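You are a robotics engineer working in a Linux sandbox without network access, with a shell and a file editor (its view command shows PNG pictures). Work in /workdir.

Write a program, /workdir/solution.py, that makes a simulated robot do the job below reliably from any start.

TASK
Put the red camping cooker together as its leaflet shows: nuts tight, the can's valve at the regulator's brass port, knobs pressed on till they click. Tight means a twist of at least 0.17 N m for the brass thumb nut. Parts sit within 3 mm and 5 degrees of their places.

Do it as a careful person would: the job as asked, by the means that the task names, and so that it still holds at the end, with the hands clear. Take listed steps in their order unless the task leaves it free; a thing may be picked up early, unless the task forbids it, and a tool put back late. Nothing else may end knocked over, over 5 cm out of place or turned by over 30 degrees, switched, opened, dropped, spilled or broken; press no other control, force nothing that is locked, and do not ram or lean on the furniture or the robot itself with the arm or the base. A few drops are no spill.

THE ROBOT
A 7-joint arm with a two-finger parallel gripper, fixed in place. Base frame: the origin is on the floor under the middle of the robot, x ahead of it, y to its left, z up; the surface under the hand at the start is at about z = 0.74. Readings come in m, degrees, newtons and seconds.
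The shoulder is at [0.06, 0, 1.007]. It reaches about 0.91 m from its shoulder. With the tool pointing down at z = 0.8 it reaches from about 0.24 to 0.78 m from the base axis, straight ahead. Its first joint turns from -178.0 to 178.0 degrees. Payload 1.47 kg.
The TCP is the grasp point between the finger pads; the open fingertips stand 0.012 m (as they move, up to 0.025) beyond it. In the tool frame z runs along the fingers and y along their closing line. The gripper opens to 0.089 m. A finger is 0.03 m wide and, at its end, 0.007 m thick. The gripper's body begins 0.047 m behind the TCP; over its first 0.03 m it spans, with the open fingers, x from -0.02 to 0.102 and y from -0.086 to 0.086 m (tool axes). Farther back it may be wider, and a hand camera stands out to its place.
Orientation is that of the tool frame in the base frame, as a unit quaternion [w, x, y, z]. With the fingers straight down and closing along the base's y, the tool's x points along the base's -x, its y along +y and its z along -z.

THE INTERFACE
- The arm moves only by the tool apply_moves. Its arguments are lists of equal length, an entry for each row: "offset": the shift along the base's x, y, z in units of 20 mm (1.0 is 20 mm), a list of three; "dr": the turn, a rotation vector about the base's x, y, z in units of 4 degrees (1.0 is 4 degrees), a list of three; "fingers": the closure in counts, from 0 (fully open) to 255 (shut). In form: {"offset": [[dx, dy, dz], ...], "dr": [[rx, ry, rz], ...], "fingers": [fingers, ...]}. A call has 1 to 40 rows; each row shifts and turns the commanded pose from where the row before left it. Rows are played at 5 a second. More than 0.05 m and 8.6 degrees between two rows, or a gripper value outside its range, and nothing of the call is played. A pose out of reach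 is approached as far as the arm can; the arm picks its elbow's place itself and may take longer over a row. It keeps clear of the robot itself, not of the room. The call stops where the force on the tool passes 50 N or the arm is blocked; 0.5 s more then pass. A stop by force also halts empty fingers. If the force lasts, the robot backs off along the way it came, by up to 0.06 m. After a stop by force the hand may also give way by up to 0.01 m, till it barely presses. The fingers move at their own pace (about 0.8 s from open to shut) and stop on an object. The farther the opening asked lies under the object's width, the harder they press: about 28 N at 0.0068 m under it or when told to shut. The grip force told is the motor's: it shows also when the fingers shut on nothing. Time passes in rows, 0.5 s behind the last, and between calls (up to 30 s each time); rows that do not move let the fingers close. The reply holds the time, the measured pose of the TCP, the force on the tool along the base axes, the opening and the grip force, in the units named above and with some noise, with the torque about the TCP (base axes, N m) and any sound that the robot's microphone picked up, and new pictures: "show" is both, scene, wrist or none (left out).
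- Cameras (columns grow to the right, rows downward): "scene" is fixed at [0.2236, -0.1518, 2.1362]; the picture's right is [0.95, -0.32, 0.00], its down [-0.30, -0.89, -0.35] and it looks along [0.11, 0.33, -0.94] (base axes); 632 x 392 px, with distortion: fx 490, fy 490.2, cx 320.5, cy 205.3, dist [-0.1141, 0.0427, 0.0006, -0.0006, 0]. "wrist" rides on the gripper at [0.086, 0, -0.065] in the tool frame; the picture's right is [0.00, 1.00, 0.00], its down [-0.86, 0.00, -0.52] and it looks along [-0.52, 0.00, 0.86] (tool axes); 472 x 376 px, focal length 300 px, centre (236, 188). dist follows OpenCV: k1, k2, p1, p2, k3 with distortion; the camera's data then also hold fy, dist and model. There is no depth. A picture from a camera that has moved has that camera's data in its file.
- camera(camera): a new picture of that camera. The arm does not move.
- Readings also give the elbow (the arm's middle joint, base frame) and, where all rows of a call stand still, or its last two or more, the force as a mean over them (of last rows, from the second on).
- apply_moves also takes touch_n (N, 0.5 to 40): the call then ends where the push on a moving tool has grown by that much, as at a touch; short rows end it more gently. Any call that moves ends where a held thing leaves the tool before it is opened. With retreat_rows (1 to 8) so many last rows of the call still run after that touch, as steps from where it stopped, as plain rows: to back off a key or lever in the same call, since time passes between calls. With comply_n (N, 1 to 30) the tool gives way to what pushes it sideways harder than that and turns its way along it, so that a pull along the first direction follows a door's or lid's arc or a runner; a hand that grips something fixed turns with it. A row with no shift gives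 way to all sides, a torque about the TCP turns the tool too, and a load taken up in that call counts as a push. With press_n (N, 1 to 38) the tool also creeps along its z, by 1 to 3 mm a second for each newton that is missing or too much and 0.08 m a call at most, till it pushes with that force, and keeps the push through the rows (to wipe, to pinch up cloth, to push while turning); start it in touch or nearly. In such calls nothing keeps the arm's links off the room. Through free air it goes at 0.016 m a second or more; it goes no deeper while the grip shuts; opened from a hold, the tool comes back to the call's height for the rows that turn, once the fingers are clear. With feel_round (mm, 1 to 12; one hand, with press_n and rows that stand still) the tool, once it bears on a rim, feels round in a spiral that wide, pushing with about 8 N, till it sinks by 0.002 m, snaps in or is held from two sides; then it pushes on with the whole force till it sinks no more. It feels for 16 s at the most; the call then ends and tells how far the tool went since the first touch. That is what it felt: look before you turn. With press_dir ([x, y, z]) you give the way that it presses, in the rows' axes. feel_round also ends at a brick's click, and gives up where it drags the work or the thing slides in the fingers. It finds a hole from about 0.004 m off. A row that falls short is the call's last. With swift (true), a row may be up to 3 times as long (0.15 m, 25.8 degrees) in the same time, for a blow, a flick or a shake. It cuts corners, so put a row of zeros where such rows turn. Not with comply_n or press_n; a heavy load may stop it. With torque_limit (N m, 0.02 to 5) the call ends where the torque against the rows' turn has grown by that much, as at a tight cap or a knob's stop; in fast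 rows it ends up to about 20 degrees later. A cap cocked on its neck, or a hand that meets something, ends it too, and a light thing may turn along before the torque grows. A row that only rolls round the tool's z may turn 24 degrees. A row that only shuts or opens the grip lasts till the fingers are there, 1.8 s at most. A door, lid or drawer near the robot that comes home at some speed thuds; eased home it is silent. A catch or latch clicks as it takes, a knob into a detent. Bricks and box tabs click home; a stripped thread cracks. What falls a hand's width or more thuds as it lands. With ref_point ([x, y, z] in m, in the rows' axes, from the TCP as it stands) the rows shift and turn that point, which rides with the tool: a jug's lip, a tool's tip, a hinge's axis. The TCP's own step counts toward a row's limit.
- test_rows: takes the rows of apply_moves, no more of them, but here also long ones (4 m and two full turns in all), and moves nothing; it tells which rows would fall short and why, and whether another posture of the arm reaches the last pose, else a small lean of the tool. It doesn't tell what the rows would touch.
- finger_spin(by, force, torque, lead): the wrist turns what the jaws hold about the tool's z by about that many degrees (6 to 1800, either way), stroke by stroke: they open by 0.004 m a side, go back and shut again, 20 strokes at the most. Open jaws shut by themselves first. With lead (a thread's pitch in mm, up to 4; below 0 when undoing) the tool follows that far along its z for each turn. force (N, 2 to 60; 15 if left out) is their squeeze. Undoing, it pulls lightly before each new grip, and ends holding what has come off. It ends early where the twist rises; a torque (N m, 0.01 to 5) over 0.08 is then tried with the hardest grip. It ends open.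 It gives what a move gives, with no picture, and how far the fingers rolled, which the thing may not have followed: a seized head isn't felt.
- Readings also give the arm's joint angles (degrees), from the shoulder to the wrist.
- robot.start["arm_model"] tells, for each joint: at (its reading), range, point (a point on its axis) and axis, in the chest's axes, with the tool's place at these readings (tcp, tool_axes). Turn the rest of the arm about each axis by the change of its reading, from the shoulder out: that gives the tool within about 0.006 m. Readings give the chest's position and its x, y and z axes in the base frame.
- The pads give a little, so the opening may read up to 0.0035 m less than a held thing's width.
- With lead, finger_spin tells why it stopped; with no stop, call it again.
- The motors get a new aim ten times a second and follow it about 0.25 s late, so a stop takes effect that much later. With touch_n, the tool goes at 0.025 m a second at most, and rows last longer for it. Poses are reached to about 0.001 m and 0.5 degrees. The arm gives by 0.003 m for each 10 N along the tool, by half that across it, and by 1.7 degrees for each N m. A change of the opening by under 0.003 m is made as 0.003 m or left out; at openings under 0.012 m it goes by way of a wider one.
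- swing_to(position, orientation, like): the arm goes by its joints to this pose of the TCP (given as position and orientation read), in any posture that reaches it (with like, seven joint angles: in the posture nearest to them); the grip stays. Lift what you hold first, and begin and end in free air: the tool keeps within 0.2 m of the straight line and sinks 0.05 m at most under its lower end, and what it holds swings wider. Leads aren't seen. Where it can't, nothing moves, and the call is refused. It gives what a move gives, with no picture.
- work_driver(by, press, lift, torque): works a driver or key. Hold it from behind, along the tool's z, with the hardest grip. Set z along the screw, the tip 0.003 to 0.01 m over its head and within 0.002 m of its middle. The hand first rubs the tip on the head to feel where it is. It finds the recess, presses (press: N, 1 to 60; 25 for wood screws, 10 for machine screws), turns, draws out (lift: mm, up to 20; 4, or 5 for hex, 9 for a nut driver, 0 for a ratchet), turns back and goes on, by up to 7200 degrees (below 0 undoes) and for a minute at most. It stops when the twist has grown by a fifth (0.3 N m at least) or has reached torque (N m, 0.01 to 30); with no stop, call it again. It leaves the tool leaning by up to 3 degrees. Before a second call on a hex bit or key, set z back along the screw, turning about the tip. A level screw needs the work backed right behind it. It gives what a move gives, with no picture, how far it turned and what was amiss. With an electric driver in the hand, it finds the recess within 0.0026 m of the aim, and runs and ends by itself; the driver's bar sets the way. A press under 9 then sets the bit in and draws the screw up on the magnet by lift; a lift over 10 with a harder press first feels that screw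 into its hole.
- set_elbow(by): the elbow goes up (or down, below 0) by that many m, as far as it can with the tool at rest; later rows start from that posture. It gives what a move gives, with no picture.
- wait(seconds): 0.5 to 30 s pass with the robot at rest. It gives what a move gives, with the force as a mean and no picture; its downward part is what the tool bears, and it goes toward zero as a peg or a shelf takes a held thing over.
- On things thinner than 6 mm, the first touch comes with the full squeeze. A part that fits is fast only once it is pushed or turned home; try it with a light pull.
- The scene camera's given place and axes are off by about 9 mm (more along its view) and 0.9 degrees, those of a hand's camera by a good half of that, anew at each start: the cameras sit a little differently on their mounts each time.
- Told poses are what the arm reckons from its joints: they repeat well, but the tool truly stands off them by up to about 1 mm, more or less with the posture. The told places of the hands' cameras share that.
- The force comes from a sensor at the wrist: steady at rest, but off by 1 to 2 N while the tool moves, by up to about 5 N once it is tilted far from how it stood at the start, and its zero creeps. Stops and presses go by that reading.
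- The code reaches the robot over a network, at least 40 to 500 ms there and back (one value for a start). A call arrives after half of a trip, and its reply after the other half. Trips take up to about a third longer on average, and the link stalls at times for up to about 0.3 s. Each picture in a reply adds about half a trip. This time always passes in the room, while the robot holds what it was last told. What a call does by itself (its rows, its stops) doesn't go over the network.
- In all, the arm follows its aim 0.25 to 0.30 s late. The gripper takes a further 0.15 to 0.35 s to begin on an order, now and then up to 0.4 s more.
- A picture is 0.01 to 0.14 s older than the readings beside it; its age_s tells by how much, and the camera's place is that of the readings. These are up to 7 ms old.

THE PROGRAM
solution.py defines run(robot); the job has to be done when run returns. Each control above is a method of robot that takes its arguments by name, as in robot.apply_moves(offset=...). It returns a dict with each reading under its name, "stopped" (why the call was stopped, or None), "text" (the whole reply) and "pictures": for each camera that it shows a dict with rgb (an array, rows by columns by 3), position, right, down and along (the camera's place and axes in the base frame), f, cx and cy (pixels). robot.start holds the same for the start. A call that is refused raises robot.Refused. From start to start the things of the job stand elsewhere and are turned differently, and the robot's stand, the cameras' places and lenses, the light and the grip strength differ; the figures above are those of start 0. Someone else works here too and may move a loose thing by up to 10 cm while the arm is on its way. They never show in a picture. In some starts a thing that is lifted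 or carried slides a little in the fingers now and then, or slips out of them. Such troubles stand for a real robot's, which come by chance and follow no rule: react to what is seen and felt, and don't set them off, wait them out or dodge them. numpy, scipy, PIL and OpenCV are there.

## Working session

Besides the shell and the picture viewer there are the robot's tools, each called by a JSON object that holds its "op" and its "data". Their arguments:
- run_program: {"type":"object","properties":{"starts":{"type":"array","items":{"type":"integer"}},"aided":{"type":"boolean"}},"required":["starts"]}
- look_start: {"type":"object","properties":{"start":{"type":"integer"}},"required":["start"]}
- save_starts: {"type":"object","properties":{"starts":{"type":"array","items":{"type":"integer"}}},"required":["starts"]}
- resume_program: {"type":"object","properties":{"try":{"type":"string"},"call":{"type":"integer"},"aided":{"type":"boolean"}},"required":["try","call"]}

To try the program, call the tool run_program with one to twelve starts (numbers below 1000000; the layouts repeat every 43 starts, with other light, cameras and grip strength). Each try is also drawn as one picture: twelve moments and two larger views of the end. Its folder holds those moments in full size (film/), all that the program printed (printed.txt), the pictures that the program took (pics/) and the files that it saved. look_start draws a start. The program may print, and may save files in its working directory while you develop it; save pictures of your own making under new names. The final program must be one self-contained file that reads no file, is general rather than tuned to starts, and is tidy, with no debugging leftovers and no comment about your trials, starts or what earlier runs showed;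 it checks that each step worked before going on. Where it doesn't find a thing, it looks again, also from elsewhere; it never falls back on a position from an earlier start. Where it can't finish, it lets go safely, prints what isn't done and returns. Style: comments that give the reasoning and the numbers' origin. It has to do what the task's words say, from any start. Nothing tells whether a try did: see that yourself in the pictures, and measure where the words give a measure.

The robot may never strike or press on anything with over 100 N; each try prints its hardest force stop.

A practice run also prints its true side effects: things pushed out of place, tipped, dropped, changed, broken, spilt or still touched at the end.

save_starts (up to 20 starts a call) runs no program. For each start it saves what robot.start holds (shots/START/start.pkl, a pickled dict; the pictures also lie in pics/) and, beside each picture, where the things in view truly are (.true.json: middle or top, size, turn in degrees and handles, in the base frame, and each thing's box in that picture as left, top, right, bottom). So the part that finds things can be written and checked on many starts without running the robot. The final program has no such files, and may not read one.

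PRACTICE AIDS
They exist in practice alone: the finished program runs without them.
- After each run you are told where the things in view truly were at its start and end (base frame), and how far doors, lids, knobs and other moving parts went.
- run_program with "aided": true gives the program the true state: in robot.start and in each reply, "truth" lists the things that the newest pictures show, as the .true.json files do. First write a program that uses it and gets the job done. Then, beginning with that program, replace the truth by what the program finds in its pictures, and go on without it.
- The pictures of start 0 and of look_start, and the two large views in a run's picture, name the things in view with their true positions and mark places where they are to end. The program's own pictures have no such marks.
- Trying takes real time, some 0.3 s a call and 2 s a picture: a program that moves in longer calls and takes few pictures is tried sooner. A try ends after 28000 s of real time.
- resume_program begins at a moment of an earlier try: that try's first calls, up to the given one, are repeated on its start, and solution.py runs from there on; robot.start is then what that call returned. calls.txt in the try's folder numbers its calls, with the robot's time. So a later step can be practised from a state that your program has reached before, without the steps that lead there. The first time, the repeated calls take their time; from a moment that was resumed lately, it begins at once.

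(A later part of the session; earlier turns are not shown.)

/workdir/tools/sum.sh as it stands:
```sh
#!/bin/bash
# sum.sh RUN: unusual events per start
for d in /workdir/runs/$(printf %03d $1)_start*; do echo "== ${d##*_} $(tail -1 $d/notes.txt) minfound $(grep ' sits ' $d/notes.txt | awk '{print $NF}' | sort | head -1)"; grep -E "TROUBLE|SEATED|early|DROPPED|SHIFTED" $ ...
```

{"op": "run_program", "data": {"starts": [74,89,90,91,92,93,94,95,96,97,98,99], "aided": true}}

```text
start 74: the program ran to its end; ended at 1491 s after 708 calls; force stops 0; side effects: none; picture: runs/047_start74/film.png
truly, at the start (base frame, m): red camping cooker middle [0.502, 0.067, 0.784], turned -90.0 degrees; burner body middle [0.669, 0.208, 0.767], turned -1.0 degrees; brass flame ring middle [0.595, 0.439, 0.749], turned -93.0 degrees; black burner top middle [0.325, 0.12, 0.748], turned -39.0 degrees; steel drip plate middle [0.37, 0.352, 0.748], turned 86.0 degrees; wind guard ring middle [0.605, 0.325, 0.754], turned -31.0 degrees; black pan arm middle [0.322, -0.132, 0.774], turned -90.0 degrees; black pan arm middle [0.364, -0.132, 0.774], turned -90.0 degrees; black pan arm middle [0.406, -0.132, 0.774], turned -90.0 degrees; black pan arm middle [0.448, -0.132, 0.774], turned -90.0 degrees; gas regulator middle [0.3, -0.224, 0.767], turned 115.0 degrees; slim butane can middle [0.525, -0.249, 0.771], turned -87.0 degrees; red bay cover middle [0.599, -0.148, 0.753], turned -90.0 degrees; brass thumb nut middle [0.317, 0.029, 0.751], turned -72.0 degrees; brass thumb nut middle [0.286, -0.052, 0.751], turned 55.0 degrees; black gas knob middle [0.405, -0.219, 0.75], turned -173.0 degrees
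truly, at the end (base frame, m): red camping cooker middle [0.502, 0.067, 0.784], turned -90.0 degrees; steel drip plate middle [0.519, 0.112, 0.824], turned 90.0 degrees; wind guard ring middle [0.52, 0.112, 0.833], turned -45.0 degrees; black pan arm middle [0.565, 0.067, 0.841], turned -44.0 degrees; black pan arm middle [0.473, 0.158, 0.841], turned 135.0 degrees; black pan arm middle [0.473, 0.066, 0.841], turned -134.0 degrees; red bay cover middle [0.523, -0.031, 0.822], turned -90.0 degrees; brass thumb nut middle [0.519, 0.039, 0.83], turned -77.0 degrees; black gas knob middle [0.406, -0.034, 0.826], turned -143.0 degrees; orange spark button middle [0.405, 0.166, 0.825], turned -53.0 degrees; blue lock knob middle [0.406, 0.046, 0.828], turned 83.0 degrees; pan arm holder middle [0.385, -0.135, 0.752], turned -90.0 degrees; cartridge rest middle [0.533, -0.248, 0.746], turned -87.0 degrees; cooker leaflet middle [0.824, 0.08, 0.873], turned -90.0 degrees
The cooker is put together.

start 89: the program ran to its end; ended at 1300 s after 591 calls; force stops 0; side effects: none; picture: runs/047_start89/film.png
truly, at the start (base frame, m): red camping cooker middle [0.551, 0.024, 0.784], turned -91.0 degrees; burner body middle [0.657, 0.232, 0.767], turned -30.0 degrees; brass flame ring middle [0.334, 0.18, 0.749], turned -114.0 degrees; black burner top middle [0.351, 0.073, 0.748], turned -54.0 degrees; steel drip plate middle [0.394, 0.33, 0.748], turned 2.0 degrees; wind guard ring middle [0.658, 0.374, 0.754], turned 53.0 degrees; black pan arm middle [0.322, -0.182, 0.774], turned -90.0 degrees; black pan arm middle [0.364, -0.182, 0.774], turned -90.0 degrees; black pan arm middle [0.406, -0.182, 0.774], turned -90.0 degrees; black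 pan arm middle [0.448, -0.182, 0.774], turned -90.0 degrees; gas regulator middle [0.286, -0.302, 0.767], turned -53.0 degrees; slim butane can middle [0.55, -0.341, 0.771], turned -93.0 degrees; red bay cover middle [0.587, -0.205, 0.753], turned -92.0 degrees; brass thumb nut middle [0.362, -0.03, 0.751], turned -57.0 degrees; brass thumb nut middle [0.3, 0.0, 0.751], turned -112.0 degrees; black gas knob middle [0.415, -0.29, 0.75], turned 78.0 degrees
truly, at the end (base frame, m): red camping cooker middle [0.551, 0.023, 0.784], turned -91.0 degrees; burner body middle [0.569, 0.068, 0.797], turned -32.0 degrees; black burner top middle [0.569, 0.07, 0.837], turned -144.0 degrees; steel drip plate middle [0.569, 0.067, 0.824], turned -92.0 degrees; wind guard ring middle [0.57, 0.068, 0.833], turned -53.0 degrees; black pan arm middle [0.614, 0.02, 0.841], turned -48.0 degrees; black pan arm middle [0.616, 0.112, 0.841], turned 42.0 degrees; black pan arm middle [0.524, 0.115, 0.841], turned 132.0 degrees; black pan arm middle [0.522, 0.022, 0.841], turned -137.0 degrees; red bay cover middle [0.567, -0.076, 0.822], turned -92.0 degrees; brass thumb nut middle [0.571, 0.141, 0.83], turned -122.0 degrees; brass thumb nut middle [0.567, -0.005, 0.83], turned -125.0 degrees; black gas knob middle [0.452, -0.074, 0.826], turned 106.0 degrees; orange spark button middle [0.457, 0.126, 0.825], turned 127.0 degrees; blue lock knob middle [0.454, 0.006, 0.828], turned -108.0 degrees; pan arm holder middle [0.384, -0.185, 0.752], turned -90.0 degrees
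The cooker is put together.

start 90: the program ran to its end; ended at 1324 s after 593 calls; force stops 0; side effects: none; picture: runs/047_start90/film.png
truly, at the start (base frame, m): red camping cooker middle [0.505, -0.07, 0.784], turned -90.0 degrees; burner body middle [0.757, 0.193, 0.767], turned -25.0 degrees; brass flame ring middle [0.325, 0.035, 0.749], turned 115.0 degrees; black burner top middle [0.322, -0.178, 0.748], turned -103.0 degrees; steel drip plate middle [0.391, 0.243, 0.748], turned -106.0 degrees; wind guard ring middle [0.628, 0.154, 0.754], turned 66.0 degrees; black pan arm middle [0.369, -0.268, 0.774], turned -91.0 degrees; gas regulator middle [0.299, -0.362, 0.767], turned -132.0 degrees; slim butane can middle [0.509, -0.399, 0.771], turned -88.0 degrees; red bay cover middle [0.599, -0.298, 0.753], turned -90.0 degrees; brass thumb nut middle [0.316, -0.069, 0.751], turned -12.0 degrees; brass thumb nut middle [0.247, -0.121, 0.751], turned 92.0 degrees; black gas knob middle [0.402, -0.353, 0.75], turned 2.0 degrees; orange spark button middle [0.399, -0.405, 0.748], turned -137.0 degrees; blue lock knob middle [0.339, -0.479, 0.752], turned -6.0 degrees
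truly, at the end (base frame, m): red camping cooker middle [0.505, -0.07, 0.784], turned -90.0 degrees; brass flame ring middle [0.523, -0.025, 0.826], turned -35.0 degrees; black burner top middle [0.524, -0.026, 0.837], turned 32.0 degrees; steel drip plate middle [0.522, -0.025, 0.824], turned -90.0 degrees; wind guard ring middle [0.522, -0.025, 0.833], turned 96.0 degrees; black pan arm middle [0.569, -0.071, 0.841], turned -45.0 degrees; black pan arm middle [0.569, 0.021, 0.841], turned 45.0 degrees; black pan arm middle [0.476, 0.021, 0.841], turned 136.0 degrees; black pan arm middle [0.477, -0.071, 0.841], turned -134.0 degrees; red bay cover middle [0.526, -0.17, 0.822], turned -90.0 degrees; brass thumb nut middle [0.522, 0.048, 0.83], turned 5.0 degrees; brass thumb nut middle [0.522, -0.098, 0.83], turned 94.0 degrees; black gas knob middle [0.409, -0.17, 0.826], turned 17.0 degrees; orange spark button middle [0.409, 0.03, 0.825], turned -93.0 degrees; blue lock knob middle [0.409, -0.09, 0.828], turned -21.0 degrees; pan arm holder middle [0.389, -0.271, 0.752], turned -91.0 degrees
The cooker is put together.

start 91: the program ran to its end; ended at 1223 s after 561 calls; force stops 0; side effects: none; picture: runs/047_start91/film.png
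truly, at the start (base frame, m): red camping cooker middle [0.518, 0.375, 0.784], turned -35.0 degrees; burner body middle [0.441, 0.615, 0.767], turned -178.0 degrees; brass flame ring middle [0.279, 0.305, 0.749], turned -47.0 degrees; black burner top middle [0.364, 0.215, 0.748], turned 70.0 degrees; steel drip plate middle [0.239, 0.481, 0.748], turned -43.0 degrees; wind guard ring middle [0.345, 0.687, 0.754], turned 18.0 degrees; black pan arm middle [0.508, 0.058, 0.774], turned -50.0 degrees; black pan arm middle [0.54, 0.086, 0.774], turned -50.0 degrees; black pan arm middle [0.572, 0.113, 0.774], turned -50.0 degrees; black pan arm middle [0.604, 0.14, 0.774], turned -50.0 degrees; gas regulator middle [0.559, -0.018, 0.767], turned -135.0 degrees; slim butane can middle [0.835, 0.119, 0.771], turned -48.0 degrees; red bay cover middle [0.764, 0.21, 0.753], turned -54.0 degrees; brass thumb nut middle [0.449, 0.18, 0.751], turned 101.0 degrees; brass thumb nut middle [0.386, 0.145, 0.751], turned 48.0 degrees; black gas knob middle [0.677, 0.034, 0.75], turned -61.0 degrees
truly, at the end (base frame, m): red camping cooker middle [0.518, 0.375, 0.784], turned -35.0 degrees; burner body middle [0.492, 0.416, 0.797], turned 162.0 degrees; black burner top middle [0.493, 0.417, 0.837], turned 95.0 degrees; steel drip plate middle [0.491, 0.415, 0.824], turned -35.0 degrees; wind guard ring middle [0.491, 0.415, 0.833], turned 57.0 degrees; black pan arm middle [0.555, 0.427, 0.841], turned 10.0 degrees; black pan arm middle [0.48, 0.479, 0.841], turned 100.0 degrees; black pan arm middle [0.427, 0.404, 0.841], turned -170.0 degrees; black pan arm middle [0.502, 0.351, 0.841], turned -80.0 degrees; red bay cover middle [0.611, 0.335, 0.822], turned -35.0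 degrees; brass thumb nut middle [0.432, 0.458, 0.83], turned 110.0 degrees; brass thumb nut middle [0.551, 0.373, 0.83], turned 40.0 degrees; black gas knob middle [0.544, 0.239, 0.826], turned -38.0 degrees; orange spark button middle [0.381, 0.355, 0.825], turned 171.0 degrees; blue lock knob middle [0.479, 0.286, 0.828], turned -84.0 degrees; pan arm holder middle [0.557, 0.097, 0.752], turned -50.0 degrees
The cooker is put together.

start 92: the program ran to its end; ended at 1543 s after 703 calls; force stops 0; side effects: none; picture: runs/047_start92/film.png
truly, at the start (base frame, m): red camping cooker middle [0.548, 0.372, 0.784], turned -43.0 degrees; burner body middle [0.662, 0.503, 0.767], turned -61.0 degrees; brass flame ring middle [0.471, 0.571, 0.749], turned 42.0 degrees; black burner top middle [0.332, 0.282, 0.748], turned 47.0 degrees; steel drip plate middle [0.246, 0.492, 0.748], turned 53.0 degrees; wind guard ring middle [0.362, 0.631, 0.754], turned 109.0 degrees; black pan arm middle [0.577, 0.11, 0.774], turned -48.0 degrees; black pan arm middle [0.608, 0.138, 0.774], turned -48.0 degrees; black pan arm middle [0.639, 0.166, 0.774], turned -48.0 degrees; black pan arm middle [0.671, 0.194, 0.774], turned -48.0 degrees; gas regulator middle [0.655, 0.011, 0.767], turned -21.0 degrees; slim butane can middle [0.82, 0.137, 0.771], turned -56.0 degrees; red bay cover middle [0.786, 0.277, 0.753], turned -40.0 degrees; brass thumb nut middle [0.433, 0.253, 0.751], turned -7.0 degrees; brass thumb nut middle [0.492, 0.175, 0.751], turned -158.0 degrees; black gas knob middle [0.692, 0.081, 0.75], turned -53.0 degrees
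truly, at the end (base frame, m): red camping cooker middle [0.548, 0.372, 0.784], turned -43.0 degrees; black burner top middle [0.526, 0.415, 0.837], turned 4.0 degrees; steel drip plate middle [0.526, 0.415, 0.824], turned -43.0 degrees; wind guard ring middle [0.527, 0.416, 0.833], turned 20.0 degrees; black pan arm middle [0.525, 0.48, 0.841], turned 92.0 degrees; black pan arm middle [0.461, 0.413, 0.841], turned -179.0 degrees; black pan arm middle [0.529, 0.349, 0.841], turned -89.0 degrees; red bay cover middle [0.635, 0.319, 0.822], turned -43.0 degrees; brass thumb nut middle [0.473, 0.464, 0.83], turned 146.0 degrees; brass thumb nut middle [0.58, 0.365, 0.83], turned -2.0 degrees; black gas knob middle [0.556, 0.233, 0.826], turned -35.0 degrees; orange spark button middle [0.409, 0.369, 0.825], turned -24.0 degrees; blue lock knob middle [0.497, 0.288, 0.828], turned -155.0 degrees; pan arm holder middle [0.625, 0.15, 0.752], turned -48.0 degrees
The cooker is put together.

start 93: the program ran to its end; ended at 1206 s after 590 calls; force stops 0; side effects: none; picture: runs/047_start93/film.png
truly, at the start (base frame, m): red camping cooker middle [0.528, 0.305, 0.784], turned -46.0 degrees; burner body middle [0.407, 0.463, 0.767], turned 150.0 degrees; brass flame ring middle [0.319, 0.258, 0.749], turned -127.0 degrees; black burner top middle [0.378, 0.179, 0.748], turned -45.0 degrees; steel drip plate middle [0.223, 0.41, 0.748], turned 69.0 degrees; wind guard ring middle [0.422, 0.633, 0.754], turned -126.0 degrees; black pan arm middle [0.515, -0.003, 0.774], turned -47.0 degrees; black pan arm middle [0.546, 0.025, 0.774], turned -47.0 degrees; black pan arm middle [0.577, 0.054, 0.774], turned -47.0 degrees; black pan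 arm middle [0.607, 0.083, 0.774], turned -47.0 degrees; gas regulator middle [0.595, -0.046, 0.767], turned 81.0 degrees; slim butane can middle [0.862, 0.107, 0.771], turned -43.0 degrees; red bay cover middle [0.728, 0.168, 0.753], turned -43.0 degrees; brass thumb nut middle [0.415, 0.136, 0.751], turned 44.0 degrees; brass thumb nut middle [0.511, 0.107, 0.751], turned 41.0 degrees; black gas knob middle [0.752, 0.019, 0.75], turned -18.0 degrees
truly, at the end (base frame, m): red camping cooker middle [0.528, 0.305, 0.784], turned -46.0 degrees; burner body middle [0.509, 0.35, 0.797], turned 89.0 degrees; black burner top middle [0.51, 0.349, 0.837], turned 74.0 degrees; steel drip plate middle [0.509, 0.35, 0.824], turned -46.0 degrees; wind guard ring middle [0.509, 0.351, 0.833], turned 127.0 degrees; black pan arm middle [0.574, 0.349, 0.841], turned -1.0 degrees; black pan arm middle [0.51, 0.416, 0.841], turned 89.0 degrees; black pan arm middle [0.443, 0.352, 0.841], turned 179.0 degrees; black pan arm middle [0.508, 0.286, 0.841], turned -91.0 degrees; red bay cover middle [0.612, 0.248, 0.822], turned -46.0 degrees; brass thumb nut middle [0.458, 0.402, 0.83], turned 100.0 degrees; brass thumb nut middle [0.559, 0.297, 0.83], turned 180.0 degrees; black gas knob middle [0.528, 0.167, 0.826], turned -6.0 degrees; orange spark button middle [0.389, 0.311, 0.825], turned -39.0 degrees; blue lock knob middle [0.473, 0.224, 0.828], turned 44.0 degrees; pan arm holder middle [0.563, 0.038, 0.752], turned -47.0 degrees
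The cooker is put together.

start 94: the program ran to its end; ended at 1318 s after 598 calls; force stops 0; side effects: none; picture: runs/047_start94/film.png
truly, at the start (base frame, m): red camping cooker middle [0.491, 0.305, 0.784], turned -46.0 degrees; burner body middle [0.442, 0.559, 0.767], turned 154.0 degrees; brass flame ring middle [0.254, 0.264, 0.749], turned 52.0 degrees; black burner top middle [0.329, 0.175, 0.748], turned -45.0 degrees; steel drip plate middle [0.189, 0.441, 0.748], turned -44.0 degrees; wind guard ring middle [0.361, 0.678, 0.754], turned 120.0 degrees; black pan arm middle [0.48, 0.012, 0.774], turned -44.0 degrees; black pan arm middle [0.51, 0.042, 0.774], turned -44.0 degrees; black pan arm middle [0.539, 0.072, 0.774], turned -44.0 degrees; black pan arm middle [0.568, 0.102, 0.774], turned -44.0 degrees; gas regulator middle [0.606, -0.071, 0.767], turned 36.0 degrees; slim butane can middle [0.723, 0.068, 0.771], turned -44.0 degrees; red bay cover middle [0.675, 0.188, 0.753], turned -46.0 degrees; brass thumb nut middle [0.39, 0.092, 0.751], turned -144.0 degrees; brass thumb nut middle [0.463, 0.093, 0.751], turned -71.0 degrees; black gas knob middle [0.565, -0.033, 0.75], turned -43.0 degrees
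truly, at the end (base frame, m): red camping cooker middle [0.49, 0.305, 0.784], turned -46.0 degrees; black burner top middle [0.472, 0.351, 0.837], turned 0.0 degrees; steel drip plate middle [0.471, 0.348, 0.824], turned -46.0 degrees; wind guard ring middle [0.471, 0.349, 0.833], turned 164.0 degrees; black pan arm middle [0.536, 0.347, 0.841], turned 0.0 degrees; black pan arm middle [0.471, 0.413, 0.841], turned 89.0 degrees; red bay cover middle [0.574, 0.249, 0.822], turned -45.0 degrees; brass thumb nut middle [0.42, 0.401, 0.83], turned -126.0 degrees; brass thumb nut middle [0.522, 0.297, 0.83], turned -141.0 degrees; black gas knob middle [0.492, 0.166, 0.826], turned 2.0 degrees; pan arm holder middle [0.526, 0.055, 0.752], turned -44.0 degrees; cartridge rest middle [0.728, 0.074, 0.746], turned -43.0 degrees
The cooker is put together.

start 95: the program ran to its end; ended at 1469 s after 619 calls; force stops 0; side effects: none; picture: runs/047_start95/film.png
truly, at the start (base frame, m): red camping cooker middle [0.564, 0.32, 0.784], turned 48.0 degrees; burner body middle [0.473, 0.507, 0.767], turned -38.0 degrees; brass flame ring middle [0.312, 0.278, 0.749], turned -67.0 degrees; black burner top middle [0.382, 0.193, 0.748], turned -60.0 degrees; steel drip plate middle [0.231, 0.413, 0.748], turned -54.0 degrees; wind guard ring middle [0.391, 0.663, 0.754], turned -33.0 degrees; black pan arm middle [0.56, 0.044, 0.774], turned -48.0 degrees; black pan arm middle [0.591, 0.072, 0.774], turned -48.0 degrees; black pan arm middle [0.623, 0.1, 0.774], turned -48.0 degrees; black pan arm middle [0.654, 0.128, 0.774], turned -48.0 degrees; gas regulator middle [0.593, -0.046, 0.767], turned 40.0 degrees; slim butane can middle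 [0.888, 0.13, 0.771], turned -56.0 degrees; red bay cover middle [0.773, 0.218, 0.753], turned -46.0 degrees; brass thumb nut middle [0.466, 0.134, 0.751], turned -47.0 degrees; brass thumb nut middle [0.401, 0.121, 0.751], turned -150.0 degrees; black gas knob middle [0.69, 0.015, 0.75], turned 132.0 degrees
truly, at the end (base frame, m): red camping cooker middle [0.563, 0.319, 0.784], turned 48.0 degrees; burner body middle [0.521, 0.298, 0.797], turned -49.0 degrees; black burner top middle [0.52, 0.299, 0.837], turned 63.0 degrees; steel drip plate middle [0.521, 0.297, 0.824], turned -131.0 degrees; wind guard ring middle [0.523, 0.298, 0.833], turned 74.0 degrees; black pan arm middle [0.456, 0.293, 0.841], turned -177.0 degrees; black pan arm middle [0.526, 0.232, 0.841], turned -87.0 degrees; black pan arm middle [0.587, 0.301, 0.841], turned 3.0 degrees; red bay cover middle [0.614, 0.407, 0.822], turned -132.0 degrees; brass thumb nut middle [0.472, 0.242, 0.83], turned -148.0 degrees; black gas knob middle [0.701, 0.331, 0.826], turned 165.0 degrees; orange spark button middle [0.569, 0.181, 0.825], turned -62.0 degrees; blue lock knob middle [0.648, 0.271, 0.828], turned 11.0 degrees; pan arm holder middle [0.609, 0.084, 0.752], turned -48.0 degrees
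The cooker is put together.

start 96: the program ran to its end; ended at 1388 s after 650 calls; force stops 0; side effects: none; picture: runs/047_start96/film.png
truly, at the start (base frame, m): red camping cooker middle [0.49, 0.0, 0.784], turned -3.0 degrees; burner body middle [0.663, 0.182, 0.767], turned -105.0 degrees; brass flame ring middle [0.282, 0.129, 0.749], turned 98.0 degrees; black burner top middle [0.279, 0.02, 0.748], turned 53.0 degrees; steel drip plate middle [0.404, 0.317, 0.748], turned 133.0 degrees; wind guard ring middle [0.659, 0.365, 0.754], turned 67.0 degrees; black pan arm middle [0.322, -0.182, 0.774], turned -90.0 degrees; black pan arm middle [0.364, -0.182, 0.774], turned -90.0 degrees; black pan arm middle [0.406, -0.182, 0.774], turned -90.0 degrees; black pan arm middle [0.448, -0.182, 0.774], turned -90.0 degrees; gas regulator middle [0.317, -0.26, 0.767], turned -156.0 degrees; slim butane can middle [0.555, -0.295, 0.771], turned -90.0 degrees; red bay cover middle [0.599, -0.198, 0.753], turned -90.0 degrees; brass thumb nut middle [0.304, -0.092, 0.751], turned -18.0 degrees; brass thumb nut middle [0.261, -0.144, 0.751], turned 22.0 degrees; black gas knob middle [0.434, -0.325, 0.75], turned 4.0 degrees
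truly, at the end (base frame, m): red camping cooker middle [0.49, 0.0, 0.784], turned -3.0 degrees; brass flame ring middle [0.447, 0.019, 0.826], turned -56.0 degrees; black burner top middle [0.447, 0.018, 0.837], turned -174.0 degrees; steel drip plate middle [0.446, 0.02, 0.824], turned 177.0 degrees; wind guard ring middle [0.447, 0.021, 0.833], turned -11.0 degrees; black pan arm middle [0.494, 0.064, 0.841], turned 42.0 degrees; black pan arm middle [0.402, 0.069, 0.841], turned 133.0 degrees; black pan arm middle [0.398, -0.023, 0.841], turned -137.0 degrees; black pan arm middle [0.49, -0.028, 0.841], turned -48.0 degrees; red bay cover middle [0.591, 0.016, 0.822], turned -3.0 degrees; brass thumb nut middle [0.519, 0.016, 0.83], turned 26.0 degrees; brass thumb nut middle [0.373, 0.023, 0.83], turned 35.0 degrees; black gas knob middle [0.585, -0.1, 0.826], turned 92.0 degrees; orange spark button middle [0.386, -0.091, 0.825], turned -23.0 degrees; blue lock knob middle [0.506, -0.097, 0.828], turned -150.0 degrees; pan arm holder middle [0.384, -0.185, 0.752], turned -90.0 degrees
The cooker is put together.

start 97: the program ran to its end; ended at 1442 s after 676 calls; force stops 0; side effects: none; picture: runs/047_start97/film.png
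truly, at the start (base frame, m): red camping cooker middle [0.46, 0.365, 0.784], turned -45.0 degrees; burner body middle [0.316, 0.496, 0.767], turned 143.0 degrees; brass flame ring middle [0.252, 0.298, 0.749], turned -132.0 degrees; black burner top middle [0.31, 0.231, 0.748], turned -21.0 degrees; steel drip plate middle [0.159, 0.439, 0.748], turned -52.0 degrees; wind guard ring middle [0.281, 0.617, 0.754], turned -98.0 degrees; black pan arm middle [0.451, 0.04, 0.774], turned -43.0 degrees; black pan arm middle [0.48, 0.07, 0.774], turned -43.0 degrees; black pan arm middle [0.508, 0.101, 0.774], turned -43.0 degrees; black pan arm middle [0.537, 0.132, 0.774], turned -43.0 degrees; gas regulator middle [0.522, -0.007, 0.767], turned -91.0 degrees; slim butane can middle [0.768, 0.122, 0.771], turned -33.0 degrees; red bay cover middle [0.688, 0.284, 0.753], turned -48.0 degrees; brass thumb nut middle [0.399, 0.211, 0.751], turned 26.0 degrees; brass thumb nut middle [0.412, 0.142, 0.751], turned 128.0 degrees; black gas knob middle [0.626, 0.131, 0.75], turned -10.0 degrees
truly, at the end (base frame, m): red camping cooker middle [0.46, 0.365, 0.784], turned -45.0 degrees; burner body middle [0.44, 0.41, 0.797], turned 82.0 degrees; black burner top middle [0.439, 0.411, 0.837], turned 39.0 degrees; steel drip plate middle [0.44, 0.409, 0.824], turned -45.0 degrees; wind guard ring middle [0.441, 0.409, 0.833], turned -112.0 degrees; black pan arm middle [0.506, 0.409, 0.841], turned 0.0 degrees; black pan arm middle [0.441, 0.475, 0.841], turned 90.0 degrees; black pan arm middle [0.375, 0.409, 0.841], turned 180.0 degrees; black pan arm middle [0.44, 0.344, 0.841], turned -90.0 degrees; red bay cover middle [0.545, 0.31, 0.822], turned -45.0 degrees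; brass thumb nut middle [0.491, 0.358, 0.83], turned -162.0 degrees; brass thumb nut middle [0.388, 0.461, 0.83], turned 158.0 degrees; black gas knob middle [0.462, 0.227, 0.826], turned 25.0 degrees; orange spark button middle [0.321, 0.368, 0.825], turned 83.0 degrees; blue lock knob middle [0.406, 0.283, 0.828], turned -180.0 degrees; pan arm holder middle [0.496, 0.084, 0.752], turned -43.0 degrees
The cooker is put together.

start 98: the program ran to its end; ended at 1261 s after 599 calls; force stops 0; side effects: none; picture: runs/047_start98/film.png
truly, at the start (base frame, m): red camping cooker middle [0.551, 0.026, 0.784], turned -93.0 degrees; burner body middle [0.633, 0.235, 0.767], turned -73.0 degrees; brass flame ring middle [0.295, 0.142, 0.749], turned -39.0 degrees; black burner top middle [0.374, -0.003, 0.748], turned -96.0 degrees; steel drip plate middle [0.409, 0.354, 0.748], turned 3.0 degrees; wind guard ring middle [0.598, 0.351, 0.754], turned -60.0 degrees; black pan arm middle [0.323, -0.179, 0.774], turned -89.0 degrees; black pan arm middle [0.365, -0.179, 0.774], turned -89.0 degrees; black pan arm middle [0.407, -0.178, 0.774], turned -89.0 degrees; black pan arm middle [0.449, -0.178, 0.774], turned -89.0 degrees; gas regulator middle [0.263, -0.216, 0.767], turned -169.0 degrees; slim butane can middle [0.566, -0.324, 0.771], turned -88.0 degrees; red bay cover middle [0.597, -0.187, 0.753], turned -89.0 degrees; brass thumb nut middle [0.314, 0.006, 0.751], turned -102.0 degrees; brass thumb nut middle [0.343, -0.101, 0.751], turned -47.0 degrees; black gas knob middle [0.373, -0.276, 0.75], turned 24.0 degrees
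truly, at the end (base frame, m): red camping cooker middle [0.551, 0.027, 0.784], turned -92.0 degrees; steel drip plate middle [0.57, 0.071, 0.824], turned -92.0 degrees; black pan arm middle [0.526, 0.119, 0.841], turned 133.0 degrees; black pan arm middle [0.522, 0.027, 0.841], turned -137.0 degrees; red bay cover middle [0.568, -0.073, 0.822], turned -92.0 degrees; brass thumb nut middle [0.573, 0.144, 0.83], turned -101.0 degrees; brass thumb nut middle [0.567, -0.002, 0.83], turned -48.0 degrees; black gas knob middle [0.451, -0.069, 0.826], turned 50.0 degrees; orange spark button middle [0.459, 0.131, 0.825], turned 171.0 degrees; blue lock knob middle [0.454, 0.011, 0.828], turned -15.0 degrees; pan arm holder middle [0.385, -0.181, 0.752], turned -89.0 degrees; cooker leaflet middle [0.816, 0.029, 0.873], turned -91.0 degrees; cartridge rest middle [0.575, -0.323, 0.746], turned -88.0 degrees
The cooker is put together.

start 99: the program ran to its end; ended at 1251 s after 568 calls; force stops 0; side effects: none; picture: runs/047_start99/film.png
truly, at the start (base frame, m): red camping cooker middle [0.524, -0.102, 0.784], turned -90.0 degrees; burner body middle [0.548, 0.148, 0.767], turned -163.0 degrees; brass flame ring middle [0.315, -0.011, 0.749], turned -23.0 degrees; black burner top middle [0.311, -0.157, 0.748], turned -58.0 degrees; steel drip plate middle [0.38, 0.194, 0.748], turned -62.0 degrees; wind guard ring middle [0.657, 0.136, 0.754], turned 167.0 degrees; black pan arm middle [0.33, -0.341, 0.774], turned -91.0 degrees; black pan arm middle [0.372, -0.341, 0.774], turned -91.0 degrees; black pan arm middle [0.414, -0.342, 0.774], turned -91.0 degrees; black pan arm middle [0.456, -0.343, 0.774], turned -91.0 degrees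; gas regulator middle [0.356, -0.512, 0.767], turned 76.0 degrees; slim butane can middle [0.57, -0.463, 0.771], turned -104.0 degrees; red bay cover middle [0.602, -0.327, 0.753], turned -87.0 degrees; brass thumb nut middle [0.331, -0.259, 0.751], turned -68.0 degrees; brass thumb nut middle [0.267, -0.376, 0.751], turned 107.0 degrees; black gas knob middle [0.423, -0.462, 0.75], turned -59.0 degrees
truly, at the end (base frame, m): red camping cooker middle [0.524, -0.102, 0.784], turned -90.0 degrees; steel drip plate middle [0.542, -0.056, 0.824], turned -90.0 degrees; black pan arm middle [0.496, -0.102, 0.841], turned -135.0 degrees; red bay cover middle [0.545, -0.201, 0.822], turned -90.0 degrees; black gas knob middle [0.428, -0.202, 0.826], turned -44.0 degrees; blue lock knob middle [0.428, -0.122, 0.828], turned 154.0 degrees; pan arm holder middle [0.393, -0.345, 0.752], turned -91.0 degrees; cartridge rest middle [0.579, -0.465, 0.746], turned -104.0 degrees; cooker leaflet middle [0.824, -0.12, 0.873], turned -90.0 degrees
The cooker is put together.
```

```bash
cd /workdir && cp -r dev /tmp/dev_run47 && cp solution.py /tmp/solution_run47.py; tools/sum.sh 47 120 6; cat tools/ev.py; python3 tools/ev.py 47 | tail -30
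```

```text
== start74 t=1491 cpu 94.553402154 minfound 0.74
 t=137 TROUBLE the steel drip plate is not where it was
 t=219 TROUBLE the brass thumb nut did not come up
 t=784 TROUBLE a swing was stopped: the held thing left the tool
 t=785 DROPPED brass flame ring [599.5 416.4 906.3] T[ 37.6 -11.4 -166.9] tilt0/0
== start89 t=1300 cpu 84.783254398 minfound 0.64
 t=450 SHIFTED [-0.1 2. 0. 0. 0. 0. ] 0.31
 t=676 SHIFTED [ 0.1 -2. 0. 0. 0. 0.5] 0.18
 t=943 SHIFTED [ 0.9 2. 0. 0. 0. 0. ] 0.41
 t=1124 SHIFTED [ 2.2 -4.9 0. 0. 0. 0. ] 0.08
 t=1196 SHIFTED [-0.1 2. 0. 0. 0. 0. ] 0.37
== start90 t=1324 cpu 77.770723754 minfound 0.67
 t=1140 SHIFTED [-1. 2. 0. 0. 0. 0.5] 0.44
== start91 t=1223 cpu 75.305737849 minfound 0.76
== start92 t=1543 cpu 103.780744401 minfound 0.59
 t=160 TROUBLE a swing was stopped: the held thing left the tool
 t=161 DROPPED steel drip plate [330.9 487.5 861.6] T[ -36.9 6.5 -122.1] tilt0/0 yaw12
 t=480 TROUBLE a swing was stopped: the held thing left the tool
 t=482 DROPPED brass thumb nut [538.8 240.6 867.3] T[ -25.8 -33.6 -127.3] tilt0/0
 t=970 TROUBLE the black pan arm did not come up
 t=1369 SHIFTED [-0.1 -2.8 0. 0. 0. 0. ] 0.38
== start93 t=1206 cpu 81.588551377 minfound 0.73
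== start94 t=1318 cpu 85.623936311 minfound 0.72
 t=929 TROUBLE the gas regulator is not where it was
== start95 t=1469 cpu 88.052149548 minfound 0.54
 t=431 TROUBLE the brass thumb nut is not where it was
== start96 t=1388 cpu 88.975964608 minfound 0.69
 t=215 TROUBLE the brass thumb nut is not where it was
== start97 t=1442 cpu 94.943972265 minfound 0.56
 t=221 TROUBLE the brass thumb nut is not where it was
 t=1326 TROUBLE a swing was stopped: the held thing left the tool
 t=1328 DROPPED black gas knob [571.9 175.5 835.6] T[ 44.1 -34.5 -95.6] tilt0/0
== start98 t=1261 cpu 86.747759012 minfound 0.67
 t=922 TROUBLE the gas regulator did not come up
== start99 t=1251 cpu 76.615259874 minfound 0.71
"""true offsets of the parts from their seats, from the last aided sighting"""
import sys,glob,pickle,numpy as np,collections
exec(open('/workdir/tools/dv.py').read())
exec(open('/workdir/dev/x_dev.py').read())
W={COOKER:np.eye(4)}; SEATS=collections.defaultdict(list)
for k,h,s in STEPS: W[k]=W[h]@s; SEATS[k.name].append(W[k])
ALL=collections.defaultdict(list)
for r in sys.argv[1:]:
  for f in sorted(glob.glob(f'/workdir/runs/{int(r):03d}_start*/log.pkl')):
    log=pickle.load(open(f,'rb')); last={}
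    for e in log:
        ck=[t for t in e['truth'] if t['name']==COOKER.name]
        if not ck or e['what']=='drop': continue
        own=e['pose'] if e['name']==COOKER.name else [p for n,p in e['things'] if n==COOKER.name][0]
        yaw=ck[0]['yaw']+np.clip(wrap(heading(own[:3,0])-ck[0]['yaw']),-.5,.5)
        C=upright(*(1000*np.array(ck[0]['centre'][:2])),TABLE,yaw)
        for t in e['truth']:
            if t['name'] not in SEATS: continue
            k=KINDS[t['name']]; p=carry(inverse(C),1000*np.array(t['centre']))
            d=[p-carry(s,MID[k]) for s in SEATS[k.name]]; i=int(np.argmin([np.linalg.norm(x) for x in d]))
            if np.linalg.norm(d[i])<12:
                s=SEATS[k.name][i]
                last[k.name,i]=(s[:3,:3].T@d[i],t.get('tilt') or 0,wrap(t['yaw']-ck[0]['yaw']-heading(s[:3,0]),180) if k.alike is not ROUND else 0)
    out=[]
    if os.environ.get('K'): print(f.split('/')[-2],[v[0] for (n,i),v in last.items() if os.environ['K'] in n],[l.split('[')[1][:18] for l in open(f.replace('log.pkl','notes.txt')) if ' sits ' in l and os.environ['K'] in l]);continue
    for (n,i),(d,tilt,yaw) in last.items():
        if n==CAN.name: tilt=90-tilt
        ALL[n].append(np.r_[d,tilt,yaw])
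        if np.linalg.norm(d)>2.2 or abs(tilt)>3 or abs(yaw)>3: out.append(f'{n}{i} {d} tilt{tilt} yaw{yaw:.0f}')
    print(f.split('/')[-2],len(last),'; '.join(out))
for n,v in ALL.items():
    v=np.array(v); print(f'{n:20s}',len(v),'mean',v.mean(0),'sd',v.std(0),'max',np.abs(v).max(0))
047_start74 15 
047_start89 15 black burner top0 [-2.5 -0.2 -1. ] tilt0 yaw0; red bay cover0 [-1.  -1.9  1. ] tilt0 yaw-1
047_start90 17 black burner top0 [ 1.1  2.2 -1. ] tilt0 yaw0
047_start91 16 brass flame ring0 [ 0.8  1.9 -0.9] tilt0 yaw0; black burner top0 [ 0.3  2.7 -1. ] tilt0 yaw0
047_start92 15 brass flame ring0 [-1.9 -0.8 -0.9] tilt0 yaw0
047_start93 15 black pan arm1 [2.3 0.5 0. ] tilt0 yaw0
047_start94 15 black burner top0 [-0.4  2.4 -1. ] tilt0 yaw0
047_start95 17 black burner top0 [ 1.5  1.8 -1. ] tilt0 yaw0; wind guard ring0 [ 2.7 -1.1  0. ] tilt0 yaw0; black pan arm3 [2.2 0.4 0. ] tilt0 yaw0
047_start96 15 wind guard ring0 [1.1 2.1 0. ] tilt0 yaw0; black pan arm1 [ 2.  -1.4  0. ] tilt0 yaw1
047_start97 16 brass flame ring0 [-1.6  1.5 -0.9] tilt0 yaw0; black burner top0 [-2.3  0.8 -1. ] tilt0 yaw0
047_start98 15 
047_start99 15 black pan arm0 [1.2 2.2 0. ] tilt0 yaw0
burner body          12 mean [-0.2  0.4 -0.1  0.   0. ] sd [0.6 0.7 0.  0.  0. ] max [1.4 1.3 0.1 0.  0. ]
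steel drip plate     12 mean [ 0.   0.1 -0.5  0.   0. ] sd [0.6 0.5 0.  0.  0.4] max [1.  1.  0.5 0.  1. ]
brass thumb nut      24 mean [-0.1  0.   0.   0.   0. ] sd [0.4 0.5 0.  0.  0. ] max [1.1 1.6 0.  0.  0. ]
brass flame ring     12 mean [-0.3  0.5 -0.9  0.   0. ] sd [1. 1. 0. 0. 0.] max [1.9 1.9 0.9 0.  0. ]
black burner top     12 mean [-0.2  0.6 -1.   0.   0. ] sd [1.2 1.3 0.  0.  0. ] max [2.5 2.7 1.  0.  0. ]
wind guard ring      12 mean [0.  0.7 0.  0.  0. ] sd [1.  0.8 0.  0.  0. ] max [2.7 2.1 0.  0.  0. ]
black pan arm        48 mean [0.8 0.1 0.  0.  0. ] sd [0.8 0.8 0.  0.  0.7] max [2.3 2.2 0.  0.  2. ]
gas regulator        12 mean [-0.   0.4  0.   0.  -0.1] sd [0.5 0.5 0.  0.  0.6] max [1.1 1.1 0.  0.  2. ]
slim butane can      12 mean [-0.4 -0.   0.   0.   0. ] sd [0.2 0.9 0.  0.  0. ] max [0.8 1.9 0.  0.  0. ]
red bay cover        12 mean [-0.3  0.2  1.   0.   0. ] sd [0.6 0.7 0.  0.  0.4] max [1.4 1.9 1.  0.  1. ]
black gas knob       12 mean [0.  0.1 0.  0.  0. ] sd [0.7 0.4 0.  0.  0. ] max [1.3 0.8 0.  0.  0. ]
orange spark button  4 mean [-0.1  0.2  0.5  0.   0. ] sd [0.5 0.2 0.  0.  0. ] max [0.7 0.4 0.5 0.  0. ]
blue lock knob       2 mean [-0.   0.2  0.   0.   0. ] sd [0.4 0.3 0.  0.  0. ] max [0.4 0.5 0.  0.  0. ]
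```

```bash
cd /workdir && for s in 89 91 94 97; do echo == $s; sed -n '/way brass flame ring/,/sits black burner top/p' runs/047_start$s/notes.txt | grep -vE "refit (brass flame|black burner).*gap=6[0-9]\.[0-9]" | sed -E 's/ +/ /g; s/-0\. /0. /g; s/stopped in row.*//; s/(brass|black|red camping) //' | cut -c1-125; done
```

```text
== 89
 t=650 way flame ring 20 20 0.31 2.38 False
 [42] t=666 held flame ring d=[ 0. -0.1 0. 0.1 0. -0.1] f=0.00 gap=51.4 T[-0.2 -0.1 0.3] tilt0/0
 [43] t=676 held flame ring d=[-0.2 -0.1 -0.2 0. 0. 0. ] f=0.89 gap=51.4 T[-0.4 0. -0.6] tilt0/0
 t=676 SHIFTED [ 0.1 -2. 0. 0. 0. 0.5] 0.18
 [44] t=676 refit cooker d=[-2. 0.2 0.4 0. 0. 0.3] f=0.50 gap=51.4 T[ 0.7 0. -0.2] tilt0/0 yaw1
 [45] t=678 held flame ring d=[0. 0.1 0. 0. 0. 0. ] f=0.89 gap=51.4 T[-0.2 -0.2 0. ] tilt1/0
 [46] t=678 refit cooker d=[ 0.1 0.1 -0.3 0. 0. 0. ] f=0.50 gap=51.4 T[ 0.6 -0.1 0. ] tilt0/0 yaw1
 t=683 lowered [ 0.5 -0.2 0.4] [-0.2 0.6 -0.2] 
 [47] t=691 refit cooker d=[ 0. -0.1 0.1 0. 0. -0.1] f=0.59 gap=57.3 T[ 0.5 0. -0.1] tilt0/0 yaw1
 [48] t=691 refit flame ring d=[-0.2 0.1 0.4 0.4 0.3 0.1] f=0.73 gap=57.3 T[-0.1 -0.3 -0.9] tilt0/1
 t=691 sits flame ring [ 0. -0.2 0.4 -0.4 0.4 0.1] 0.73
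 t=691 way burner top 0 0 1.08 1.21 False
 [52] t=707 held burner top d=[ 0. 0. 0. -0.1 -0.2 -0.3] f=0.00 gap=55.5 T[-0.1 -0.4 0.9] tilt0/0
 [53] t=715 held burner top d=[-0.1 -0.1 0.2 0. 0. 0. ] f=0.67 gap=55.5 T[-0.3 -0.1 -0.2] tilt0/0
 [54] t=715 refit cooker d=[ 0.2 -0.4 0.1 0. 0. 0. ] f=0.72 gap=55.5 T[ 0.4 0.4 -0.2] tilt0/0 yaw1
 [55] t=717 held burner top d=[ 0.1 -0.1 0.2 0. 0. 0. ] f=0.61 gap=55.5 T[ 0. -0.2 -0.1] tilt1/0
 [56] t=717 refit cooker d=[0.1 0.1 0.4 0. 0. 0. ] f=0.70 gap=55.5 T[ 0.3 0.3 -0.6] tilt0/0 yaw1
 t=722 lowered [ 0. -0.3 -0.6] [-1.4 0.1 3. ] 
 [57] t=731 refit cooker d=[ 0.2 0.2 -0.2 0. 0. 0. ] f=0.71 gap=60.3 T[ 0.1 0.1 -0.4] tilt0/0 yaw1
 t=731 sits burner top [ 0.6 0.1 0. -0.5 -0.3 0. ] 0.69
== 91
 t=613 way flame ring 20 20 0.29 2.92 False
 [42] t=628 held flame ring d=[-0.5 0.1 0. -0.1 0. 0.1] f=0.00 gap=52.1 T[-0.1 -0.1 0.3] tilt0/0
 [43] t=638 held flame ring d=[ 0.2 0.2 -0.1 0. 0. 0. ] f=0.88 gap=52.1 T[ 0.2 -0.3 0. ] tilt0/0
 [44] t=638 refit cooker d=[-0.3 0.3 0.1 0. 0. 0. ] f=0.92 gap=52.1 T[-0.4 -0.6 -0.4] tilt0/0 yaw0
 [45] t=640 held flame ring d=[0. 0. 0. 0. 0. -0.] f=0.87 gap=52.1 T[-0.2 -0.7 0. ] tilt0/0
 [46] t=640 refit cooker d=[ 0.2 -0.1 0. 0. 0. 0. ] f=0.90 gap=52.1 T[-0.6 -0.4 -0.4] tilt0/0 yaw0
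 t=644 lowered [ 0.2 0.1 -0.2] [0.2 0. 2.7] 
 [47] t=655 refit cooker d=[-0.1 0. 0. 0. 0. 0. ] f=0.92 gap=57.5 T[-0.5 -0.4 -0.4] tilt0/0 yaw0
 [48] t=655 refit flame ring d=[ 0.2 -0.2 0.2 0. -0.1 0. ] f=0.89 gap=57.5 T[ 0.2 -0.1 -1. ] tilt0/0
 t=655 sits flame ring [ 0.3 0. 0.2 0. -0.1 0. ] 0.89
 t=655 way burner top 0 0 0.46 1.23 False
 [52] t=671 held burner top d=[-0.2 0.8 0. 0. 0. 0.1] f=0.00 gap=56.1 T[-0.3 -0.4 0.3] tilt0/0
 [53] t=679 held burner top d=[ 0. -0.2 0. 0. 0. 0. ] f=0.84 gap=56.1 T[ 0.2 0.7 -0.4] tilt0/0
 [54] t=679 refit cooker d=[-0.2 -0.5 -0.1 0. 0. 0. ] f=0.90 gap=56.1 T[-0.3 0.1 -0.4] tilt0/0 yaw0
 [55] t=681 held burner top d=[ 0. 0. 0. 0. 0. 0.] f=0.79 gap=56.1 T[0.4 0.6 0.2] tilt0/0
 [56] t=681 refit cooker d=[ 0. 0.1 -0.1 0. 0. 0. ] f=0.91 gap=56.1 T[-0.3 -0.1 -0.3] tilt0/0 yaw0
 t=686 lowered [0. 0.4 -0.1] [-0.9 -0.9 2.5] 
 [57] t=694 refit cooker d=[ 0. 0.1 0. 0. 0. 0. ] f=0.86 gap=60.9 T[-0.4 -0.1 -0.3] tilt0/0 yaw0
 t=694 sits burner top [-0.1 0.5 0.6 0.5 -0.7 0. ] 0.81
== 94
 t=620 way flame ring 20 20 0.35 2.84 False
 [42] t=637 held flame ring d=[ 0.1 -0.1 0. -0.1 0. 0. ] f=0.00 gap=51.5 T[ 1. -0.2 -0.2] tilt0/0
 [43] t=644 held flame ring d=[ 0.2 -0.2 -0.1 0. 0. 0. ] f=0.86 gap=51.5 T[-0.1 -0.5 -0.3] tilt0/0
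 [44] t=644 refit cooker d=[ 0.5 0.6 -0.2 0. 0. 0. ] f=0.81 gap=51.5 T[ 0.1 -0.5 -0.5] tilt0/0 yaw-1
 [45] t=646 held flame ring d=[ 0. 0.1 0.1 0. 0. 0. ] f=0.84 gap=51.5 T[ 0.2 0.2 -0.6] tilt0/0
 [46] t=646 refit cooker d=[-0.1 -0.3 0.1 0. 0. 0. ] f=0.87 gap=51.5 T[ 0.2 -0.2 -0.6] tilt0/0 yaw-1
 t=651 lowered [0.4 0.3 0.2] [-0.1 -0.2 0.3] 
 [47] t=659 refit cooker d=[ 0.1 0.1 0.2 0. 0. 0. ] f=0.89 gap=57.2 T[ 0.2 -0.4 -0.7] tilt0/0 yaw-1
 [48] t=659 refit flame ring d=[ 0. 0.1 0.2 -0.4 0.3 0. ] f=0.85 gap=57.2 T[ 0.8 -0.4 -1.3] tilt0/0
 t=659 sits flame ring [-0.1 0.2 0.2 -0.5 -0.1 0. ] 0.85
 t=659 way burner top 0 0 0.75 1.30 False
 [52] t=678 held burner top d=[-0.1 -0.4 0. 0.3 -0.1 0.1] f=0.00 gap=55.6 T[ 0.3 0.1 -0.1] tilt0/0
 [53] t=685 held burner top d=[ 0. -0.3 -0.1 0. 0. 0. ] f=0.85 gap=55.6 T[ 0.7 0.1 -0.6] tilt0/0
 [54] t=685 refit cooker d=[ 0. -0.3 -0.2 0. 0. 0. ] f=0.89 gap=55.6 T[ 0.1 -0.1 -0.5] tilt0/0 yaw-1
 [55] t=687 held burner top d=[ 0.1 0. 0. 0. 0. 0. ] f=0.74 gap=55.6 T[ 0.8 -0.2 0. ] tilt0/0
 [56] t=687 refit cooker d=[-0.1 0. 0. 0. 0. 0. ] f=0.86 gap=55.6 T[ 0.2 -0.1 -0.6] tilt0/0 yaw-1
 t=692 lowered [ 0.7 0.5 -0.2] [-1.2 -1.2 3.1] 
 [57] t=700 refit cooker d=[0. 0. 0. 0. 0. -0.] f=0.88 gap=60.8 T[ 0.3 -0.1 -0.6] tilt0/0 yaw-1
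 t=700 sits burner top [ 0.3 1. 0.7 0.3 -0.9 0. ] 0.77
== 97
 t=741 way flame ring 20 20 0.61 2.63 False
 [44] t=757 held flame ring d=[ 0. 0.2 0. -0.1 0. 0.1] f=0.00 gap=52.0 T[0.8 0.8 0.1] tilt0/0
 [45] t=769 held flame ring d=[-0.1 -0.1 0. 0. 0. 0. ] f=0.83 gap=52.0 T[ 0.6 0.6 -0.4] tilt0/0
 [46] t=769 refit cooker d=[ 0.1 -0.9 0.4 0. 0. 0. ] f=0.76 gap=52.0 T[ 0.5 1.1 -0.5] tilt0/0 yaw0
 [47] t=771 held flame ring d=[ 0.1 -0.2 0.2 0. 0. 0. ] f=0.80 gap=52.0 T[-0.2 1.5 0. ] tilt0/0
 [48] t=771 refit cooker d=[ 0.2 -0.2 0. 0. 0. 0. ] f=0.71 gap=52.0 T[ 0.4 1.3 -0.5] tilt0/0 yaw0
 t=776 lowered [ 1.1 0.6 -0.2] [-0.4 -0.9 3.6] 
 [49] t=784 refit cooker d=[0. 0.4 -0.4 0. 0. 0.1] f=0.68 gap=57.6 T[ 0.4 0.9 -0.1] tilt0/0 yaw0
 [50] t=784 refit flame ring d=[ 0.7 0.5 0.3 0.3 1.1 0. ] f=0.69 gap=57.6 T[ 0.3 0.7 -0.8] tilt0/1
 t=784 sits flame ring [ 0.4 0.9 0.3 -0.6 1. 0. ] 0.69
 t=784 way burner top 0 0 0.66 1.49 False
 [54] t=800 held burner top d=[-0.1 -0.1 0. 0.5 0. 0. ] f=0.00 gap=55.6 T[ 0.5 -0.1 0.4] tilt0/1
 [55] t=808 held burner top d=[ 0.1 -0.2 -0.1 0. 0. 0. ] f=0.70 gap=55.6 T[0. 0.8 0. ] tilt1/0
 [56] t=808 refit cooker d=[ 0.2 0.5 0.6 0. 0. 0. ] f=0.87 gap=55.6 T[ 0.2 0.5 -0.8] tilt0/0 yaw0
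 [57] t=810 held burner top d=[ 0.2 0.2 0.1 0. 0. 0. ] f=0.61 gap=55.6 T[-0.3 0.5 0.3] tilt1/0
 [58] t=810 refit cooker d=[-0.3 0.1 -0.1 0. 0. 0. ] f=0.85 gap=55.6 T[ 0.5 0.4 -0.6] tilt0/0 yaw0
 t=814 lowered [-0.5 1.4 -0.4] [-0.6 -1.3 3.3] 
 [59] t=822 refit cooker d=[-0.2 0. -0.2 0. 0. 0. ] f=0.79 gap=60.4 T[ 0.7 0.4 -0.5] tilt0/0 yaw0
 t=822 sits burner top [-1.1 1. 0.6 0.8 -1.9 0.1] 0.67
```

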